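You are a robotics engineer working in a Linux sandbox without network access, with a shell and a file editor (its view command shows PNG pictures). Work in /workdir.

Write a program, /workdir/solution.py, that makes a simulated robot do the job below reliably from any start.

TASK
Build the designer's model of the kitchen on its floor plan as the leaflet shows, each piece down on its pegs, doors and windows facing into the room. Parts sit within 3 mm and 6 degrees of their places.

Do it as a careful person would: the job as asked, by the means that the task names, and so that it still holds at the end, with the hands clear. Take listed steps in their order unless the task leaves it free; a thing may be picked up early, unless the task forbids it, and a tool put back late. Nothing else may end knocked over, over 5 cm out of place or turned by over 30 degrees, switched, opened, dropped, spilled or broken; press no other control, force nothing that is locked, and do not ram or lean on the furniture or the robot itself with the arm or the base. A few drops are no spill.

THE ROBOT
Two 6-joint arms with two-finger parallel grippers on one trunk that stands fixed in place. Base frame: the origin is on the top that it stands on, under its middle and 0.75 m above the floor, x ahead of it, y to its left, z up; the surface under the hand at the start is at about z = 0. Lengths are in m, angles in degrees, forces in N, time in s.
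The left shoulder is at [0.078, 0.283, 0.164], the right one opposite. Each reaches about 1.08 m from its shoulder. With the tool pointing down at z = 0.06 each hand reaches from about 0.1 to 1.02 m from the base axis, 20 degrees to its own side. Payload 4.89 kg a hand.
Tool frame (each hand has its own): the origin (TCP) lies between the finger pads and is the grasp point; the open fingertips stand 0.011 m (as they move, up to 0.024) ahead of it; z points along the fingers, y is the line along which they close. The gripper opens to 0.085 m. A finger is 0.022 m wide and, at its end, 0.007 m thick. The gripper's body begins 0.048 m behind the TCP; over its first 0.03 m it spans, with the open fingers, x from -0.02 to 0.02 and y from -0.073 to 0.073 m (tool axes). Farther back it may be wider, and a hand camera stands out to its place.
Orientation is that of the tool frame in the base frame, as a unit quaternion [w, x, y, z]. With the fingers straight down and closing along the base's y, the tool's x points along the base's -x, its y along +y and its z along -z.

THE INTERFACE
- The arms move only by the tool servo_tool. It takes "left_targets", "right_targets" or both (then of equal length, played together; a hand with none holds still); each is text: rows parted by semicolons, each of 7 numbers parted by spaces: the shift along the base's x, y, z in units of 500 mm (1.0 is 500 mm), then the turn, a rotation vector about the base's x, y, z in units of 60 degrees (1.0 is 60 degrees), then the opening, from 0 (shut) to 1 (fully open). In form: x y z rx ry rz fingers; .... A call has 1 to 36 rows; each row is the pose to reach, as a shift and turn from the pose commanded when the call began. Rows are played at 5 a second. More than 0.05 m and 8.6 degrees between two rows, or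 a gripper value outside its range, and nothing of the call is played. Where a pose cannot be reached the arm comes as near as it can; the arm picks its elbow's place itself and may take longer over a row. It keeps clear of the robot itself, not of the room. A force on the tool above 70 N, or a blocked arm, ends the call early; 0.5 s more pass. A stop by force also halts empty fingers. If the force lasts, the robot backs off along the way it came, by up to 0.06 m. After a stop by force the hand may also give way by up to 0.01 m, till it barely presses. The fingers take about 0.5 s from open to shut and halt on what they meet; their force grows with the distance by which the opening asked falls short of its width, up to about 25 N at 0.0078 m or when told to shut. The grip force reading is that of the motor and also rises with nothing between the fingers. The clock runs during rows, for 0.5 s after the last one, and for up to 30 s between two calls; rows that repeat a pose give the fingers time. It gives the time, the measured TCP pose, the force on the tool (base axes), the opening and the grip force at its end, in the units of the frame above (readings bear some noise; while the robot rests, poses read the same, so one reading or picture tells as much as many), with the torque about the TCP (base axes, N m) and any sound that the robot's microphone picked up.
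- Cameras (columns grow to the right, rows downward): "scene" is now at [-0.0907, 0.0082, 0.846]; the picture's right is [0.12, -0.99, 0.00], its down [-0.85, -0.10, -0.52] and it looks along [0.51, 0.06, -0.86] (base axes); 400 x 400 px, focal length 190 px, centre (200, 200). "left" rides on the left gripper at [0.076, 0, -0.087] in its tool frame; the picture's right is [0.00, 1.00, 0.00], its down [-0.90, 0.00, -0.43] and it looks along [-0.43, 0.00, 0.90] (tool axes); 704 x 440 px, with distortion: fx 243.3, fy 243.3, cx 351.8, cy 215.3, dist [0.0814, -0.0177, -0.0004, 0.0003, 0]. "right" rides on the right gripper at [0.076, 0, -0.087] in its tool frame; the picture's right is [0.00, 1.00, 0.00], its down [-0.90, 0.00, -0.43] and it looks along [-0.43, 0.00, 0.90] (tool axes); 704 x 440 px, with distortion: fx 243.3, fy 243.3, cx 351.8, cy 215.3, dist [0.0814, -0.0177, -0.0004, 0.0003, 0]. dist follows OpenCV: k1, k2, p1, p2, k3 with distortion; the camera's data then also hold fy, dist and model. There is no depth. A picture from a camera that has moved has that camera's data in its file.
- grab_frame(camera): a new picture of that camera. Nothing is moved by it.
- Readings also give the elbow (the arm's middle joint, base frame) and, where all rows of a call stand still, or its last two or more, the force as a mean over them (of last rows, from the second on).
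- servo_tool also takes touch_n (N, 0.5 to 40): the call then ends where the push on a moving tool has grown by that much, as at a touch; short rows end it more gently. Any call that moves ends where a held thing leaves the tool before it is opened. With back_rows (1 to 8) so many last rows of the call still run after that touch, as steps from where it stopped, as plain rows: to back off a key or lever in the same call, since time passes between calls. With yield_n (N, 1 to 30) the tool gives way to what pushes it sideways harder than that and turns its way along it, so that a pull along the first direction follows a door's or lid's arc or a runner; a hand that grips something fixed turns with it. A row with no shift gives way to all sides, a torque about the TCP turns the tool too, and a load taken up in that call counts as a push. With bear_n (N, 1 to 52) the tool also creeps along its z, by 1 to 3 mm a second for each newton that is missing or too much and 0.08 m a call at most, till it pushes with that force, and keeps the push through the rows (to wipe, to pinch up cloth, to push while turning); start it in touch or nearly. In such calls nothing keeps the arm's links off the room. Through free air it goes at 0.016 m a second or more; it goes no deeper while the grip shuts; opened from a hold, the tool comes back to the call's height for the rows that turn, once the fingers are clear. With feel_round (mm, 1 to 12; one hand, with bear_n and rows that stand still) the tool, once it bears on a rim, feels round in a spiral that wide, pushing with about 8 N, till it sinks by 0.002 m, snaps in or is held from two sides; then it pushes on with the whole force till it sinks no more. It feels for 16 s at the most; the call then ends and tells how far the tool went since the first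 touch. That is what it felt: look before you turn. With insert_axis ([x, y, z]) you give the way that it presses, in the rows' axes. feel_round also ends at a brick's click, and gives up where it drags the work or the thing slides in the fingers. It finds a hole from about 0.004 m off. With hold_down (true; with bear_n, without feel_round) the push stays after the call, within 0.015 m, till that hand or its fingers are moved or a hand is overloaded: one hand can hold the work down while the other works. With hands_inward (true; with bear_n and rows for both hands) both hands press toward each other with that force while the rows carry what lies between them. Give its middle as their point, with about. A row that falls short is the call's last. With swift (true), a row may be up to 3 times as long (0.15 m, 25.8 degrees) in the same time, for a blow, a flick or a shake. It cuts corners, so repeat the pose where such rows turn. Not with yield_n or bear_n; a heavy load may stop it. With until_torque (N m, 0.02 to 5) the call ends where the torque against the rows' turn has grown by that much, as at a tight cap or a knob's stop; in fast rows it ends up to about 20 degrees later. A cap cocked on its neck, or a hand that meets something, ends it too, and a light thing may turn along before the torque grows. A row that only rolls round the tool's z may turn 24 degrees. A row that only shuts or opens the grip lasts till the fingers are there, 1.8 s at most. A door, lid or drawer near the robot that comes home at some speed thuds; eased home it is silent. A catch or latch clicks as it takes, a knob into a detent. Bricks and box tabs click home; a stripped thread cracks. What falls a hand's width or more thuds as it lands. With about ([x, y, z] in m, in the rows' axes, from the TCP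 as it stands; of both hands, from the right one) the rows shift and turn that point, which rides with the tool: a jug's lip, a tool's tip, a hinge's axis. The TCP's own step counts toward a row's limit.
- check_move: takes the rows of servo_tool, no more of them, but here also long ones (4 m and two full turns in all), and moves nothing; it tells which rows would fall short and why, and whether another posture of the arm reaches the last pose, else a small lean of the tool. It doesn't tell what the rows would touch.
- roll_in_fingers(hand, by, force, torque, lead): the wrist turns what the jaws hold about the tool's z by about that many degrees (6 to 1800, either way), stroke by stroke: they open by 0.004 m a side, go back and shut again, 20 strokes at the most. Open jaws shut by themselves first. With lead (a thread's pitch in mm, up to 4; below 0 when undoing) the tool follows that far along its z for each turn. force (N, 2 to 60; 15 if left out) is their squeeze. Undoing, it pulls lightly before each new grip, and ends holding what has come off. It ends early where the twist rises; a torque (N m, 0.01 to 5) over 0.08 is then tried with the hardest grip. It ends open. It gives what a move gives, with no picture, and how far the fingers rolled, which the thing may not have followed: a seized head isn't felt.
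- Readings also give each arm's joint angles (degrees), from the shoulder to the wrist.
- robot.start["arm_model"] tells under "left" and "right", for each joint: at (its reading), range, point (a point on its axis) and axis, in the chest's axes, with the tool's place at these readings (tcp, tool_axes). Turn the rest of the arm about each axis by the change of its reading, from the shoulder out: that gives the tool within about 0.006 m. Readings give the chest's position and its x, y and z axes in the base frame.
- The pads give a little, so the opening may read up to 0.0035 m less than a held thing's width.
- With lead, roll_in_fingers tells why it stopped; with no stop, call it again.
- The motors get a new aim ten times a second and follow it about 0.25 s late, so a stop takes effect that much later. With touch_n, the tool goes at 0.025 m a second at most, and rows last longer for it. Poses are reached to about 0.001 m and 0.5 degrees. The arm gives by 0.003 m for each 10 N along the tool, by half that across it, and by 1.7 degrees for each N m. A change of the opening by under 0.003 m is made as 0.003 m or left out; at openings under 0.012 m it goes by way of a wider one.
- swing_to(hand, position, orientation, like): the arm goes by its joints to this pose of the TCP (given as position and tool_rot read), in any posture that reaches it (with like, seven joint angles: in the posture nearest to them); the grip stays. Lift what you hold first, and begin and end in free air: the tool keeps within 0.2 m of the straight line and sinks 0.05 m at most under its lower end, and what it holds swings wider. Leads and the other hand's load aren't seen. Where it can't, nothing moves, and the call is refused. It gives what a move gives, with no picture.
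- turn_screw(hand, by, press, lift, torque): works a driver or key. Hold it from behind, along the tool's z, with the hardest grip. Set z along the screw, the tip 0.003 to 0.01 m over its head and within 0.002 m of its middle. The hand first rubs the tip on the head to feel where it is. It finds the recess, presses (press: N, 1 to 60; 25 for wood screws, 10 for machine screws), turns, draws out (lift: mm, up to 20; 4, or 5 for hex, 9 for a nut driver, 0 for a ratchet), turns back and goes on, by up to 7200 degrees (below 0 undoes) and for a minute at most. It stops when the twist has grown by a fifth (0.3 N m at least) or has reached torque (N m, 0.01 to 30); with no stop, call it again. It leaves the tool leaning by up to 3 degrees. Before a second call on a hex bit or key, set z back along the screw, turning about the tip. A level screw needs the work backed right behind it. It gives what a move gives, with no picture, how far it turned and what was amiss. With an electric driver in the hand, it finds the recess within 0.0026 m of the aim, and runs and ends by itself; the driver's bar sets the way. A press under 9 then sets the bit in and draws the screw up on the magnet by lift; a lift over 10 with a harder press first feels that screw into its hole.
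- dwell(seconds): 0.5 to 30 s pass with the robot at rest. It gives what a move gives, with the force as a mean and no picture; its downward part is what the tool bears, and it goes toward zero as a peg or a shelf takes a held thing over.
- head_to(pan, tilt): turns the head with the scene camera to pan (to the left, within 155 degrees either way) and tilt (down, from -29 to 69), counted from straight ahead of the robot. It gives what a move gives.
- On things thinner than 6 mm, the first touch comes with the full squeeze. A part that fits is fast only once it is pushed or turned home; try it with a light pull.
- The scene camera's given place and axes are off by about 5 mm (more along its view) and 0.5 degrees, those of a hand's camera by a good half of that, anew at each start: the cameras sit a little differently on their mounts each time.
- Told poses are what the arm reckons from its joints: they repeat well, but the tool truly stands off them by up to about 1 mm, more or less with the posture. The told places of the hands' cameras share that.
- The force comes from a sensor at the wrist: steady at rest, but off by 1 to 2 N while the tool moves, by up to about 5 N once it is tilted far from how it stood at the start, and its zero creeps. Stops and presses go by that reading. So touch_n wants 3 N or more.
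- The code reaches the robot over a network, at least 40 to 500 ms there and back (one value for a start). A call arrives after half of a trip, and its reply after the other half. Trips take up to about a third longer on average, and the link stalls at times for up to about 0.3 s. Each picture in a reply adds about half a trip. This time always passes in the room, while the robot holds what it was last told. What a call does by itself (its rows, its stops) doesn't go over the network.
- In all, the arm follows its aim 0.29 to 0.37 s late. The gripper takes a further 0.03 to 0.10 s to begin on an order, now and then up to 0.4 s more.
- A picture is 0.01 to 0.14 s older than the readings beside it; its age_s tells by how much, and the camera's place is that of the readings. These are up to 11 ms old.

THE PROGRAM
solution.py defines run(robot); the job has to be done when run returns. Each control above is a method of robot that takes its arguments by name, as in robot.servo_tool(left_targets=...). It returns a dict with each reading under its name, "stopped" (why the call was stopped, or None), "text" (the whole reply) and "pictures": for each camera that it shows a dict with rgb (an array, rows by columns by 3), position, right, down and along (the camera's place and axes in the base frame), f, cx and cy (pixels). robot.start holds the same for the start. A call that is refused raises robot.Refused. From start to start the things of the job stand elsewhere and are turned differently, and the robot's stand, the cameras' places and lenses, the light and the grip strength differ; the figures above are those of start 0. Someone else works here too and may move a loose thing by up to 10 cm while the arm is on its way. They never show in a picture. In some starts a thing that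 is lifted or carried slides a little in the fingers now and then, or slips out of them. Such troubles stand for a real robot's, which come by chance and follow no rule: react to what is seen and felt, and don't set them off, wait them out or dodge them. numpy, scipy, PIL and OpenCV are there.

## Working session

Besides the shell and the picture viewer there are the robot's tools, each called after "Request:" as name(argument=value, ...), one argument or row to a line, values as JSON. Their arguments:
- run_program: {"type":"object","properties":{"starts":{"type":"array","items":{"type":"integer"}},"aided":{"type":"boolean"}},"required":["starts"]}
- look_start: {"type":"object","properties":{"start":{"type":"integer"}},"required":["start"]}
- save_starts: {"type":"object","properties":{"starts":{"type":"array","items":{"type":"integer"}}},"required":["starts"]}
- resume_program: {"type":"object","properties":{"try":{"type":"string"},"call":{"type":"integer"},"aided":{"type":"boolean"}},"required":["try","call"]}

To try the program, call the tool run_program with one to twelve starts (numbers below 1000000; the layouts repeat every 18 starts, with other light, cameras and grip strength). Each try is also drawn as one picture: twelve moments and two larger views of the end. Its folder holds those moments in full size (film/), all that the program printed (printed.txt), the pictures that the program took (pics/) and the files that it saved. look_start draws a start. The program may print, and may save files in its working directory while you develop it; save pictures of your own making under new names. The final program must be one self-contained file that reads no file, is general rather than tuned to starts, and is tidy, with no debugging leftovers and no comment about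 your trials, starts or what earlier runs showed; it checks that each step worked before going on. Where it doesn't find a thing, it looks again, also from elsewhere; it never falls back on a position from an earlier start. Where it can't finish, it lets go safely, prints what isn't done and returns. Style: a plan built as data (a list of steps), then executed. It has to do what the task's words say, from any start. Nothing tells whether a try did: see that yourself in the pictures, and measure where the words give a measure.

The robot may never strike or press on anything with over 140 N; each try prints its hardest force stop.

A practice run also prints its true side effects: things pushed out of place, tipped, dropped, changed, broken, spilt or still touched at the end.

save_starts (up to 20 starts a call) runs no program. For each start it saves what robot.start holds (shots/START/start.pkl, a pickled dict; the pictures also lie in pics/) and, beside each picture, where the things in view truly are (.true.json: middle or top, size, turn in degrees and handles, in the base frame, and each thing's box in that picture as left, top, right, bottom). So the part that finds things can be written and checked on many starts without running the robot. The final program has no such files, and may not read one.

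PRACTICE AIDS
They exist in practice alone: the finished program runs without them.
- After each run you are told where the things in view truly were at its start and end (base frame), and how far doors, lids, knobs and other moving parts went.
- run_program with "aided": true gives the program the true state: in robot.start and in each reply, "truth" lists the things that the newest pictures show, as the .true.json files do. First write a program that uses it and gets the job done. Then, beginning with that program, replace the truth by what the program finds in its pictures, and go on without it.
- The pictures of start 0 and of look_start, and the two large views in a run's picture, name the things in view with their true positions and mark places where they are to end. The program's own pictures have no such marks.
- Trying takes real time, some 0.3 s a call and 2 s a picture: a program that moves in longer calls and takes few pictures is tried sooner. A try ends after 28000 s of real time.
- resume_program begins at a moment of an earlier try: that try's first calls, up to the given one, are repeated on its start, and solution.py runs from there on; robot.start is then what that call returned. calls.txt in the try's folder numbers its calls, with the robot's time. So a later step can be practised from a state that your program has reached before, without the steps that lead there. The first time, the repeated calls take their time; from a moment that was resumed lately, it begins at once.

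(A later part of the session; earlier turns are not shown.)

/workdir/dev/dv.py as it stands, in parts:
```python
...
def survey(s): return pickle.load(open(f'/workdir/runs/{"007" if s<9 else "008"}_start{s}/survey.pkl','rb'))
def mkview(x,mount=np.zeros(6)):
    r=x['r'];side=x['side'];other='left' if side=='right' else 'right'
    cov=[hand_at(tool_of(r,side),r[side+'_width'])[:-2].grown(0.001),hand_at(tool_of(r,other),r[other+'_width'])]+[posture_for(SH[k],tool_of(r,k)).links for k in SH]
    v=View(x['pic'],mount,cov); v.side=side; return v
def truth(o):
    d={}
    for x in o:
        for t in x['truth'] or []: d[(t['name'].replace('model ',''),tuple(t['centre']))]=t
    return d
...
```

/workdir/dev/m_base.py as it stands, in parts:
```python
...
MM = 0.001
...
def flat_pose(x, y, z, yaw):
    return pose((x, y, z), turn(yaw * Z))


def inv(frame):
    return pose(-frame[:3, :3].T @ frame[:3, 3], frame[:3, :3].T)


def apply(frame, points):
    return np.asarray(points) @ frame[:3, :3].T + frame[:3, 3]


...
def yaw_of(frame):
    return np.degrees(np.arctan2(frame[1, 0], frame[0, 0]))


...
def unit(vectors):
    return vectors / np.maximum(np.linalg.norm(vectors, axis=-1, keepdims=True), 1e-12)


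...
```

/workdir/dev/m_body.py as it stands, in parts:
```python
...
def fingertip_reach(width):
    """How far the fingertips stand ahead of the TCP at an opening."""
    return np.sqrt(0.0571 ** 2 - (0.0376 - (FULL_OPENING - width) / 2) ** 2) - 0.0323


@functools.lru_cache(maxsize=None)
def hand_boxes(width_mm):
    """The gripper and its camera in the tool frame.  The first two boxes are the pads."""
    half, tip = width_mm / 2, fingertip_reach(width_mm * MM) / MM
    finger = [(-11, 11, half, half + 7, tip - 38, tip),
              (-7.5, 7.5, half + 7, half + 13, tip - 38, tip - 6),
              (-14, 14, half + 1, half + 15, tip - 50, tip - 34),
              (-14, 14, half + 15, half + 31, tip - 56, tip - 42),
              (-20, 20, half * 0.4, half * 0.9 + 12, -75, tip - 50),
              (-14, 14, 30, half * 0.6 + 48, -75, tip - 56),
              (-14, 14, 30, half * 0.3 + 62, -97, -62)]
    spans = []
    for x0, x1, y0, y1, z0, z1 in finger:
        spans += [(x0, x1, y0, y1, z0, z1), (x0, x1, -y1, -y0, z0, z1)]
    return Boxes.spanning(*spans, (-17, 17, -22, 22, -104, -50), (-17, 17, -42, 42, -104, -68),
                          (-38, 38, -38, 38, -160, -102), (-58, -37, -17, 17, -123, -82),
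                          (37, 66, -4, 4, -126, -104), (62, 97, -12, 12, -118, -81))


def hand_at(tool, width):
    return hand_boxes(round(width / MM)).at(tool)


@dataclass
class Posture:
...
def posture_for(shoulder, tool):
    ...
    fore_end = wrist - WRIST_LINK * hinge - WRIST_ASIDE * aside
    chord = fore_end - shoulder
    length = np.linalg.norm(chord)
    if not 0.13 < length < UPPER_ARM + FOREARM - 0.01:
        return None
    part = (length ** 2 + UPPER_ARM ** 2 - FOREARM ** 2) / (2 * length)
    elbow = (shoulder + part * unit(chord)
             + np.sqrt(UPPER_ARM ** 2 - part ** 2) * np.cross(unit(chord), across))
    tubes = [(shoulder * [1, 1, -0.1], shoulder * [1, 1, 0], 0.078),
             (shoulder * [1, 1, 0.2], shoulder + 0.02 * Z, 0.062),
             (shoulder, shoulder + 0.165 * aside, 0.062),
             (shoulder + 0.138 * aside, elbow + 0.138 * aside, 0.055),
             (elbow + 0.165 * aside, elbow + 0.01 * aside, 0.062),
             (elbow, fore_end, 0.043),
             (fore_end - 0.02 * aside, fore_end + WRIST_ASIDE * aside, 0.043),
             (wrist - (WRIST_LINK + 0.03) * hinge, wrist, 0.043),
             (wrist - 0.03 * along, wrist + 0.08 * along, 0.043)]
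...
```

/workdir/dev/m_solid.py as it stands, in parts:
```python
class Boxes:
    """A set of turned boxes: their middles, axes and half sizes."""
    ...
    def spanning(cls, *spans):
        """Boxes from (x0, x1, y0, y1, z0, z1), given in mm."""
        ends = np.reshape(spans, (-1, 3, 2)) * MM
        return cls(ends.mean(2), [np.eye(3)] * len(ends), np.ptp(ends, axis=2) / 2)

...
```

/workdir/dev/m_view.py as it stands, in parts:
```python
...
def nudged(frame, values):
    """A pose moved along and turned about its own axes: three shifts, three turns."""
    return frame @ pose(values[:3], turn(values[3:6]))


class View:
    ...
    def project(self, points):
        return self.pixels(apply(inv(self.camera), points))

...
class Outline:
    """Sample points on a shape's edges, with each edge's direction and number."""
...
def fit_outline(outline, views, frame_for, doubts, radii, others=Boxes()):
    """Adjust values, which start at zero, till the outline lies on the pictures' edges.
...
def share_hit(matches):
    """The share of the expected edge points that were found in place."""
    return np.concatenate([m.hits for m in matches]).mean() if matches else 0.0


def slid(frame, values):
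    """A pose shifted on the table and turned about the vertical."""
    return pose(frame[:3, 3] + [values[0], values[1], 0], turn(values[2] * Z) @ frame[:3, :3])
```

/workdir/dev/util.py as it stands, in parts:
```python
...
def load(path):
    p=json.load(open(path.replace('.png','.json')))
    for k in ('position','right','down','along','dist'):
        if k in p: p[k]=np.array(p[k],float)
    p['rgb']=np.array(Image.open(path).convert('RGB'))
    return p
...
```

View /workdir/pics/a.png

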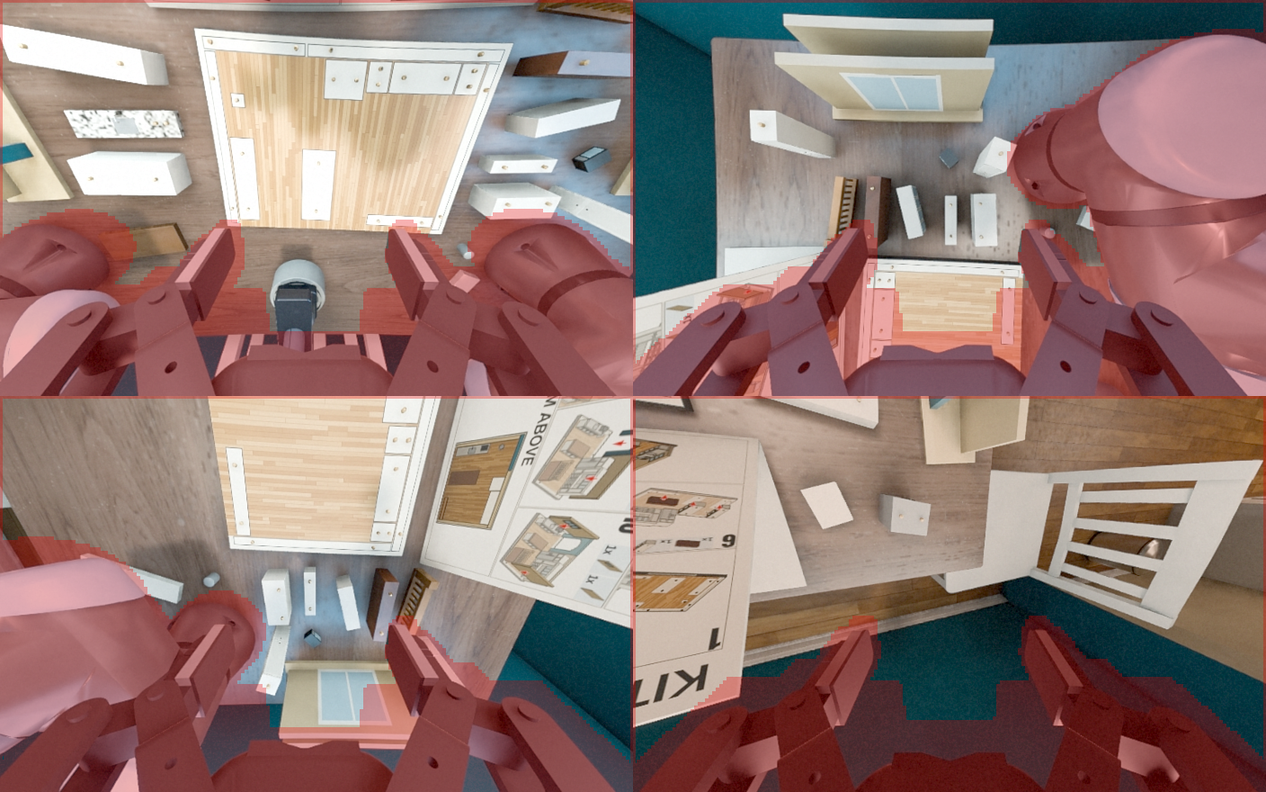

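```bash
cd /workdir && python3 - <<'EOF'
s=open('dev/m_body.py').read()
a=s.index('@functools.lru_cache'); b=s.index('def hand_at')
s=s[:a]+'''@functools.lru_cache(maxsize=None)
def hand_boxes(width_mm):
    """The gripper in the tool frame: the two pads first, the camera and its stalk last."""
    half, tip = width_mm / 2, fingertip_reach(width_mm * MM) / MM
    knee = (59, -62 - 0.58 * half)
    bars = [((half + 3.5, tip - 34.5), (half + 3.5, tip - 3.5), 7, 22),
            ((half + 10, tip - 40), (half + 10, tip - 9), 6, 15),
            ((half + 8, tip - 43), (half + 24.5, tip - 52), 13, 28),
            ((half + 7.5, tip - 44), (12.7, -79), 12, 39),
            ((half + 24.5, tip - 52), knee, 13, 28),
            (knee, (30, -86), 14, 20)]
    boxes = Boxes()
    for start, end, thickness, breadth in bars:
        for side in (1, -1):
            ends = np.array([(0, side * y, z) for y, z in (start, end)]) * MM
            way = unit(ends[1] - ends[0])
            size = breadth * MM, thickness * MM, np.linalg.norm(ends[1] - ends[0]) + thickness * MM
            boxes += Boxes(ends.mean(0), np.column_stack([X, np.cross(way, X), way]), np.divide(size, 2))
    return boxes + Boxes.spanning((-15, 15, -22, 22, -104, -49), (-15, 15, -42, 42, -104, -66),
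                                  (-38, 38, -38, 38, -160, -102), (-58, -37, -17, 17, -123, -82),
                                  (37, 66, -4, 4, -126, -104), (62, 97, -12, 12, -118, -81))


'''+s[b:]
s=s.replace("(shoulder * [1, 1, -0.1], shoulder * [1, 1, 0], 0.078)","(shoulder * [1, 1, -0.2], shoulder * [1, 1, -0.15], 0.082)")
open('dev/m_body.py','w').write(s)
EOF
cat > dev/t3.py <<'EOF'
from dv import *
RECT=dict(plate=[-178,178,-131,131],island=[-57,-9.1,-113.7,3.9],sink=[-156.7,-125.1,-116.9,15.6],knee=[51.1,157.3,-119,-99.4],
 fridge=[-30.3,19.3,69.5,111.4],p1=[22,48.7,78.6,111.4],chest=[50.6,129.6,78.6,111.4],p2=[131.6,158.5,78.6,111.4],bin=[-147.3,-131.3,53.4,69.4],
 left=[-172,-160,-124,112],right=[160,172,-124,112],arch=[-171,-55,113,125],back=[-52,172,113,125])
if os.path.exists('dev/rect.pkl'): RECT=pickle.load(open('dev/rect.pkl','rb'))
def rect_edges(x0,x1,y0,y1,z):
    c=np.array([(x0,y0,z),(x0,y1,z),(x1,y1,z),(x1,y0,z)])*MM
    return [(c[i],c[(i+1)%4]) for i in range(4)]
def outl(names): return Outline.of([e for n in names for e in rect_edges(*RECT[n],20)],0.004,printed=True)
coarse=outl(['plate','island','sink','knee','fridge','chest']); full=outl(list(RECT))
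def calib(views,F0,o=full):
    def ff(x,v): return v.camera@inv(nudged(v.told,x[3:]))@slid(F0,x)
    x,C,ms=fit_outline(coarse,views,ff,[0.01,0.01,3]+[0.004]*3+[0.5]*3,[8,8,5,3])
    F=slid(F0,x); m=x[3:]
    def ff2(y,v): return v.camera@inv(nudged(v.told,m+y[3:]))@slid(F,y)
    y,C,ms=fit_outline(o,views,ff2,[0.01,0.01,3]+[0.004]*3+[0.5]*3,[2,1.5,1.5])
    return slid(F,y),m+y[3:],ms,C
if __name__=='__main__':
  acc={}
  for s in range(18):
    o=survey(s); t=[v for k,v in truth(o).items() if k[0]=='floor'][0]
    F0=flat_pose(*t['centre'][:2],0,t['yaw'])
    for side,ids in (('right',range(4)),('left',range(10,14))):
        views=[mkview(o[i]) for i in ids]
        F,m,ms,C=calib(views,F0)
        r=np.concatenate([k.misses[k.hits] for k in ms])
        print(s,side[0],np.round((F[:2,3]-F0[:2,3])*1000,1),round(yaw_of(F)-t['yaw'],2),np.round(m[:3]*1000,1),np.round(m[3:],2),round(share_hit(ms),2),round(r.std(),2),round(r.mean(),2),[round(k.misses[k.hits].mean(),2) for k in ms])
        for k in ms:
            cam=nudged(k.view.told,m); G=k.view.camera@inv(cam)@F
            P=full.points[k.index]; inw=np.cross(full.ways[k.index],Z)
            sc=((k.view.project(apply(G,P+MM*inw))-k.view.project(apply(G,P)))*k.normals).sum(1)
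            for n,mi,c,h in zip(full.numbers[k.index],k.misses,sc,k.hits):
                if h: acc.setdefault(n,[]).append((-mi/c,1/c))
  print(np.sqrt(np.diag(C)).round(5))
  for i,n in enumerate(RECT):
    print(n,RECT[n],[ (round(np.median(np.array(acc[4*i+j])[:,0]),2),len(acc[4*i+j])) for j in range(4)])
EOF
python3 dev/t3.py 2>&1 | sed 's/np.float64//g'
```

```text
0 r [-1.1  0.4] 0.06 [0.1 3.9 0. ] [ 0.07 -0.03 -0.29] 0.34 0.48 0.06 [(0.25), (-0.02), (-0.07), (-0.09)]
0 l [0.5 0.3] -1.01 [-1.6 -2.1 -4.8] [-0.77 -0.16  1.11] 0.38 0.47 0.15 [(0.15), (0.14), (0.19), (0.14)]
1 r [ 2.  -2.2] -1.3 [ 1.4 -9.  -5.3] [-1.5  -0.68  0.98] 0.43 0.52 -0.04 [(0.08), (-0.05), (-0.03), (-0.34)]
1 l [ 0.7 -1.6] -0.67 [3.5 5.2 1. ] [ 0.38 -0.7  -0.05] 0.41 0.5 0.08 [(0.21), (-0.02), (-0.01), (0.06)]
2 r [0.3 1.1] 0.17 [  1.3 -14.4  -4.5] [-3.31 -0.41  0.28] 0.33 0.51 0.01 [(0.1), (-0.07), (0.03), (-0.12)]
2 l [0.  0.1] -0.54 [ 3.7  4.1 -1.9] [ 0.12 -0.89  0.12] 0.36 0.5 0.03 [(0.19), (-0.03), (-0.02), (-0.09)]
3 r [-2.8  0.8] 2.45 [-3.   5.6 -2. ] [ 0.32  0.98 -1.86] 0.26 0.43 0.03 [(-0.01), (0.13), (-0.03), (0.06)]
3 l [1.8 0.1] -0.29 [-1.1  9.9  2.8] [1.28 0.59 0.73] 0.37 0.53 0.04 [(0.12), (0.02), (-0.04), (0.04)]
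4 r [ 2.  -0.7] -0.87 [-2.6  4.6  0.9] [0.18 0.2  1.26] 0.27 0.45 0.04 [(0.07), (-0.03), (-0.01), (0.13)]
4 l [-0.1  0.9] 0.4 [-0.3  0.6 -3.9] [-0.12 -0.35  0.02] 0.3 0.48 0.05 [(0.13), (-0.03), (-0.08), (0.23)]
5 r [-1.4 -1.1] -0.2 [-9.  -1.2 -2.8] [-0.39  1.45  1.09] 0.3 0.49 -0.05 [(0.07), (-0.1), (-0.17), (-0.09)]
5 l [ 0.1 -1.6] -0.4 [-1.1  2.1  2.2] [-0.17 -0.07  0.34] 0.27 0.45 0.1 [(0.2), (0.02), (0.07), (0.07)]
6 r [0.7 0.4] 0.63 [ 4.6  2.1 -4.2] [-0.43 -0.78 -0.22] 0.46 0.51 0.12 [(0.16), (0.21), (0.01), (0.08)]
6 l [0.9 0.6] 1.38 [ 8.1 -0.6 -3.6] [-0.27 -1.37 -1.09] 0.39 0.48 0.09 [(0.07), (0.06), (0.05), (0.27)]
7 r [ 0.  -1.3] -0.4 [ 0.8 -2.4 -2.5] [-0.23 -0.08  0.77] 0.35 0.47 0.01 [(-0.03), (0.01), (-0.01), (0.09)]
7 l [-0.5 -1.1] -0.2 [-1.1  0.6 -1.2] [-0.02 -0.22  0.34] 0.44 0.5 -0.02 [(0.05), (-0.03), (0.04), (-0.23)]
8 r [ 2.2 -0.2] -1.02 [-0.1  1.5 -1.2] [-0.15 -0.57  0.71] 0.42 0.48 0.06 [(0.2), (-0.01), (-0.01), (-0.0)]
8 l [0.5 0.4] 0.13 [ 4.5 -8.3 -2.7] [-1.81 -0.71 -0.09] 0.46 0.49 0.09 [(0.13), (0.01), (0.17), (0.05)]
9 r [0.6 1. ] 0.53 [-6.8 -1.9 -0.2] [-0.8   1.23  0.09] 0.47 0.49 -0.06 [(-0.04), (-0.01), (-0.17), (-0.04)]
9 l [-0.8  1.6] -0.86 [ 1.2  2.8 -4.1] [ 0.16 -0.33  0.75] 0.28 0.42 0.03 [(0.13), (-0.12), (-0.02), (-0.01)]
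10 r [ 1.  -0.9] -0.2 [-1.5  3.6 -3.4] [0.07 0.19 0.41] 0.33 0.45 0.04 [(0.09), (-0.05), (-0.07), (0.17)]
10 l [-0.8  1.7] 0.64 [ 1.9  0.1 -2.7] [-0.65 -0.23 -0.37] 0.29 0.48 0.15 [(0.25), (0.12), (0.09), (0.05)]
11 r [-4.1 -1.1] 0.6 [ 6.5  5.  -8.2] [ 0.12 -0.46 -0.78] 0.29 0.48 -0.05 [(-0.2), (-0.07), (0.04), (0.04)]
11 l [-1.7 -1.8] 0.1 [-0.1  2.1 -3.5] [ 0.09 -0.35  0.05] 0.39 0.48 -0.01 [(0.09), (-0.16), (-0.07), (0.04)]
12 r [ 1.2 -0.9] -1.3 [-2.2  3.6 -3.4] [ 0.21 -0.35  0.92] 0.26 0.45 0.1 [(0.08), (0.27), (0.1), (-0.1)]
12 l [ 0.9 -0.2] -1.07 [ 2.9  4.3 -2.6] [ 0.09 -0.54  0.54] 0.39 0.46 0.12 [(0.18), (-0.02), (0.2), (0.17)]
13 r [-1.   0.2] -1.31 [-2.7 -4.  -6.1] [-1.08  0.05  2.18] 0.43 0.49 -0.01 [(-0.01), (-0.0), (-0.09), (0.04)]
13 l [0.1 1.9] 1.2 [ 6.2 -3.2 -2.9] [-0.73 -0.88 -0.65] 0.28 0.49 0.08 [(0.23), (-0.01), (0.05), (-0.16)]
14 r [ 1.  -0.3] -0.4 [ 1.4 -1.  -0.9] [ 0.03 -0.26  0.7 ] 0.17 0.37 -0.03 [(-0.1), (-0.04), (-0.04), (0.11)]
14 l [ 3.4 -0.8] -0.75 [ 7.8  4.7 -8.9] [ 0.16 -1.41  0.86] 0.23 0.43 0.08 [(0.1), (0.02), (0.18), (-0.05)]
15 r [2.3 0.1] -1.1 [  2.7 -10.9  -7.3] [-1.95 -0.84  1.13] 0.28 0.48 0.0 [(0.11), (-0.08), (-0.0), (-0.16)]
15 l [ 0.9 -0.4] 0.32 [ 3.   4.1 -5.8] [ 0.17 -0.07 -0.53] 0.36 0.43 0.12 [(0.21), (0.01), (0.03), (0.18)]
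16 r [0.6 0.4] -1.12 [ 3.2  1.9 -3. ] [-0.34 -0.22  0.55] 0.33 0.46 -0.0 [(-0.1), (-0.02), (-0.03), (0.24)]
16 l [ 0.3 -1.4] -1.9 [-2.4 -0.8  0.8] [-0.51 -0.2   1.34] 0.27 0.48 -0.06 [(0.01), (0.0), (-0.1), (-0.22)]
17 r [-0.3  2.1] 0.31 [1.  0.5 0.2] [-0.43  0.02 -0.09] 0.43 0.46 0.09 [(0.27), (-0.0), (0.04), (-0.2)]
17 l [0.8 0.3] -0.15 [ 2.7  1.6 -5.6] [-0.18 -0.21  0.04] 0.22 0.41 0.03 [(0.08), (0.07), (-0.03), (-0.05)]
[1.8000e-04 2.3000e-04 2.0397e-01 5.6000e-04 4.7000e-04 2.2000e-04
 7.7620e-02 8.9040e-02 1.9474e-01]
plate [-178, 178, -131, 131] [((0.01), 3431), ((0.05), 3951), ((0.07), 3122), ((-0.13), 3345)]
island [-57, -9.1, -113.7, 3.9] [((0.04), 2096), ((-0.11), 579), ((-0.23), 976), ((-0.11), 756)]
sink [-156.7, -125.1, -116.9, 15.6] [((-0.08), 1396), ((0.03), 258), ((-0.21), 939), ((-0.04), 351)]
knee [51.1, 157.3, -119, -99.4] [((-0.06), 250), ((0.0), 975), ((-0.22), 258), ((-0.04), 1335)]
fridge [-30.3, 19.3, 69.5, 111.4] [((-0.04), 317), ((-0.05), 500), ((0.05), 341), ((0.3), 438)]
p1 [22, 48.7, 78.6, 111.4] [((-0.25), 319), ((0.03), 349), ((0.34), 272), ((0.15), 230)]
chest [50.6, 129.6, 78.6, 111.4] [((-0.1), 478), ((-0.01), 727), ((0.02), 315), ((0.11), 458)]
p2 [131.6, 158.5, 78.6, 111.4] [((0.22), 377), ((0.05), 267), ((-0.05), 242), ((0.13), 146)]
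bin [-147.3, -131.3, 53.4, 69.4] [((-0.06), 279), ((0.34), 162), ((0.13), 106), ((0.09), 206)]
left [-172, -160, -124, 112] [((0.11), 1480), ((0.4), 29), ((0.41), 1943), ((0.38), 304)]
right [160, 172, -124, 112] [((0.27), 1263), ((0.05), 106), ((0.03), 1983), ((0.41), 372)]
arch [-171, -55, 113, 125] [((-0.05), 72), ((-0.09), 348), ((-0.14), 213), ((0.16), 275)]
back [-52, 172, 113, 125] [((0.14), 323), ((0.14), 1279), ((-0.04), 62), ((0.38), 1828)]
```

```bash
cd /workdir; ls; ls dev; wc -l dev/*.py
```

```text
alltruth.txt
dev
pics
runs
shots
solution.py
start0
dv.py
ex1.py
ex2.py
ex3.py
m_base.py
m_body.py
m_solid.py
m_view.py
mlib.py
t1.py
t2.py
t3.py
util.py
x_survey.py
   24 dev/dv.py
   12 dev/ex1.py
   24 dev/ex2.py
   26 dev/ex3.py
   63 dev/m_base.py
   93 dev/m_body.py
   89 dev/m_solid.py
  196 dev/m_view.py
   33 dev/mlib.py
   17 dev/t1.py
    9 dev/t2.py
   36 dev/t3.py
   33 dev/util.py
   58 dev/x_survey.py
  713 total
```

```bash
cd /workdir; cat dev/m_base.py dev/m_solid.py dev/m_body.py
```

```text
import functools
import itertools
from dataclasses import dataclass, field

import cv2
import numpy as np
from scipy import ndimage
from scipy.spatial.transform import Rotation

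# ----------------------------------------------------------------------------
# Geometry.  A pose is a 4 x 4 matrix; lengths are in m and angles in degrees.
# ----------------------------------------------------------------------------

MM = 0.001
X, Y, Z = np.eye(3)


def turn(rotvec):
    return Rotation.from_rotvec(np.radians(rotvec)).as_matrix()


def rotvec_of(matrix):
    return np.degrees(Rotation.from_matrix(matrix[:3, :3]).as_rotvec())


def pose(position=(0, 0, 0), axes=np.eye(3)):
    result = np.eye(4)
    result[:3, :3], result[:3, 3] = axes, position
    return result


def flat_pose(x, y, z, yaw):
    return pose((x, y, z), turn(yaw * Z))


def inv(frame):
    return pose(-frame[:3, :3].T @ frame[:3, 3], frame[:3, :3].T)


def apply(frame, points):
    return np.asarray(points) @ frame[:3, :3].T + frame[:3, 3]


def shifted(frame, shift):
    return pose(frame[:3, 3] + shift, frame[:3, :3])


def yaw_of(frame):
    return np.degrees(np.arctan2(frame[1, 0], frame[0, 0]))


def wrap(angle):
    return (angle + 180) % 360 - 180


def unit(vectors):
    return vectors / np.maximum(np.linalg.norm(vectors, axis=-1, keepdims=True), 1e-12)


def spaced(start, end, step):
    """Points from start to end, at most a step apart."""
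    start, end = np.asarray(start, float), np.asarray(end, float)
    return np.linspace(start, end, int(np.ceil(np.linalg.norm(end - start) / step)) + 1)


class Boxes:
    """A set of turned boxes: their middles, axes and half sizes."""

    def __init__(self, middles=(), axes=(), halves=()):
        self.middles = np.reshape(middles, (-1, 3))
        self.axes = np.reshape(axes, (-1, 3, 3))
        self.halves = np.reshape(halves, (-1, 3))

    @classmethod
    def spanning(cls, *spans):
        """Boxes from (x0, x1, y0, y1, z0, z1), given in mm."""
        ends = np.reshape(spans, (-1, 3, 2)) * MM
        return cls(ends.mean(2), [np.eye(3)] * len(ends), np.ptp(ends, axis=2) / 2)

    def __len__(self):
        return len(self.middles)

    def __add__(self, other):
        return Boxes(*(np.concatenate([getattr(self, name), getattr(other, name)])
                       for name in ("middles", "axes", "halves")))

    def __getitem__(self, index):
        return Boxes(self.middles[index], self.axes[index], self.halves[index])

    def at(self, frame):
        return Boxes(apply(frame, self.middles), frame[:3, :3] @ self.axes, self.halves)

    def grown(self, margin):
        return Boxes(self.middles, self.axes, self.halves + margin)

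    def corners(self):
        signs = np.array(list(itertools.product((-1, 1), repeat=3)))
        return self.middles[:, None] + (signs * self.halves[:, None]) @ self.axes.transpose(0, 2, 1)

    def distances(self, points):
        """Distance of each point from each box, as boxes by points."""
        local = (np.reshape(points, (1, -1, 3)) - self.middles[:, None]) @ self.axes
        return np.linalg.norm(np.maximum(np.abs(local) - self.halves[:, None], 0), axis=2)

    def hide(self, eye, points):
        """Which of the points lie behind or inside a box, as seen from the eye."""
        origin = (eye - self.middles)[:, None] @ self.axes
        ways = (points - eye) @ self.axes + 1e-12
        near = (-np.sign(ways) * self.halves[:, None] - origin) / ways
        far = (np.sign(ways) * self.halves[:, None] - origin) / ways
        enter, leave = near.max(2), far.min(2)
        return ((enter < leave) & (enter < 1) & (leave > 0)).any(0)

    def gap(self, other, enough=0.05):
        """The least gap to the other boxes, below zero where they overlap."""
        if not len(self) or not len(other):
            return enough
        reach = np.linalg.norm(self.halves, axis=1)
        theirs, mine = np.nonzero(other.distances(self.middles) - reach < enough)
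        if not len(mine):
            return enough
        first, second = self.axes[mine].transpose(0, 2, 1), other.axes[theirs].transpose(0, 2, 1)
        crossed = unit(np.cross(first[:, :, None], second[:, None]).reshape(-1, 9, 3))
        ways = np.concatenate([first, second, crossed], axis=1)
        apart = np.abs(ways @ (other.middles[theirs] - self.middles[mine])[:, :, None])
        apart -= np.abs(ways @ self.axes[mine]) @ self.halves[mine][:, :, None]
        apart -= np.abs(ways @ other.axes[theirs]) @ other.halves[theirs][:, :, None]
        apart[np.linalg.norm(ways, axis=2) < 0.5] = -np.inf
        return min(enough, apart.max(axis=1).min())


@dataclass
class Balls:
    """A set of balls, which stands for the round links of an arm."""
    middles: np.ndarray
    radii: np.ndarray

    def __add__(self, other):
        return Balls(np.vstack([self.middles, other.middles]), np.r_[self.radii, other.radii])

    def gap(self, other):
        if isinstance(other, Boxes):
            return (other.distances(self.middles) - self.radii).min(initial=1.0)
        apart = np.linalg.norm(self.middles[:, None] - other.middles, axis=2)
        return (apart - self.radii[:, None] - other.radii).min()

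    def hide(self, eye, points):
        ways, offsets = unit(points - eye), self.middles - eye
        along = ways @ offsets.T
        aside = (offsets ** 2).sum(1) - along ** 2
        before = along < np.linalg.norm(points - eye, axis=1)[:, None]
        return ((aside < self.radii ** 2) & (along > 0) & before).any(1)


# ----------------------------------------------------------------------------
# The robot's shape
# ----------------------------------------------------------------------------

DOWN = np.diag([-1.0, 1.0, -1.0])
FULL_OPENING = 0.085
WRIST_BEHIND_TCP, WRIST_ASIDE, WRIST_LINK = 0.242, 0.134, 0.1
UPPER_ARM, FOREARM = 0.425, 0.392
HEAD_POST = Boxes.spanning((-160, 35, -45, 45, 0, 60), (-160, -15, -35, 35, 0, 900))


def tool_pose(position, yaw, lean=(0, 0, 0)):
    """The tool pointing down, turned by yaw and then leaned by a rotation vector."""
    return pose(position, turn(lean) @ turn(yaw * Z) @ DOWN)


def fingertip_reach(width):
    """How far the fingertips stand ahead of the TCP at an opening."""
    return np.sqrt(0.0571 ** 2 - (0.0376 - (FULL_OPENING - width) / 2) ** 2) - 0.0323


@functools.lru_cache(maxsize=None)
def hand_boxes(width_mm):
    """The gripper in the tool frame: the two pads first, the camera and its stalk last."""
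    half, tip = width_mm / 2, fingertip_reach(width_mm * MM) / MM
    knee = (59, -62 - 0.58 * half)
    bars = [((half + 3.5, tip - 34.5), (half + 3.5, tip - 3.5), 7, 22),
            ((half + 10, tip - 40), (half + 10, tip - 9), 6, 15),
            ((half + 8, tip - 43), (half + 24.5, tip - 52), 13, 28),
            ((half + 7.5, tip - 44), (12.7, -79), 12, 39),
            ((half + 24.5, tip - 52), knee, 13, 28),
            (knee, (30, -86), 14, 20)]
    boxes = Boxes()
    for start, end, thickness, breadth in bars:
        for side in (1, -1):
            ends = np.array([(0, side * y, z) for y, z in (start, end)]) * MM
            way = unit(ends[1] - ends[0])
            size = breadth * MM, thickness * MM, np.linalg.norm(ends[1] - ends[0]) + thickness * MM
            boxes += Boxes(ends.mean(0), np.column_stack([X, np.cross(way, X), way]), np.divide(size, 2))
    return boxes + Boxes.spanning((-15, 15, -22, 22, -104, -49), (-15, 15, -42, 42, -104, -66),
                                  (-38, 38, -38, 38, -160, -102), (-58, -37, -17, 17, -123, -82),
                                  (37, 66, -4, 4, -126, -104), (62, 97, -12, 12, -118, -81))


def hand_at(tool, width):
    return hand_boxes(round(width / MM)).at(tool)


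@dataclass
class Posture:
    """How an arm stands for a tool pose: its plane's heading, its wrist's turn and its links."""
    heading: float
    twist: float
    links: Balls


def posture_for(shoulder, tool):
    """The elbow-up posture that reaches a tool pose, or None."""
    inward = -np.sign(shoulder[1])
    along = tool[:3, 2]
    wrist = tool[:3, 3] - WRIST_BEHIND_TCP * along
    offset = wrist - shoulder
    radius = np.hypot(*offset[:2])
    if radius < WRIST_ASIDE + 0.01:
        return None
    heading = np.arctan2(offset[1], offset[0]) - inward * np.arcsin(WRIST_ASIDE / radius)
    ahead = np.array([np.cos(heading), np.sin(heading), 0])
    across = np.cross(Z, ahead)
    aside = inward * across
    hinge = unit(np.cross(along, across))
    twist = np.degrees(np.arctan2(np.cross(hinge, tool[:3, 0]) @ along, -hinge @ tool[:3, 0]))
    fore_end = wrist - WRIST_LINK * hinge - WRIST_ASIDE * aside
    chord = fore_end - shoulder
    length = np.linalg.norm(chord)
    if not 0.13 < length < UPPER_ARM + FOREARM - 0.01:
        return None
    part = (length ** 2 + UPPER_ARM ** 2 - FOREARM ** 2) / (2 * length)
    elbow = (shoulder + part * unit(chord)
             + np.sqrt(UPPER_ARM ** 2 - part ** 2) * np.cross(unit(chord), across))
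    tubes = [(shoulder * [1, 1, -0.2], shoulder * [1, 1, -0.15], 0.082),
             (shoulder * [1, 1, 0.2], shoulder + 0.02 * Z, 0.062),
             (shoulder, shoulder + 0.165 * aside, 0.062),
             (shoulder + 0.138 * aside, elbow + 0.138 * aside, 0.055),
             (elbow + 0.165 * aside, elbow + 0.01 * aside, 0.062),
             (elbow, fore_end, 0.043),
             (fore_end - 0.02 * aside, fore_end + WRIST_ASIDE * aside, 0.043),
             (wrist - (WRIST_LINK + 0.03) * hinge, wrist, 0.043),
             (wrist - 0.03 * along, wrist + 0.08 * along, 0.043)]
    chains = [spaced(start, end, 0.5 * girth) for start, end, girth in tubes]
    radii = np.repeat([girth for _, _, girth in tubes], [len(chain) for chain in chains])
    return Posture(np.degrees(heading), twist, Balls(np.vstack(chains), radii))
```

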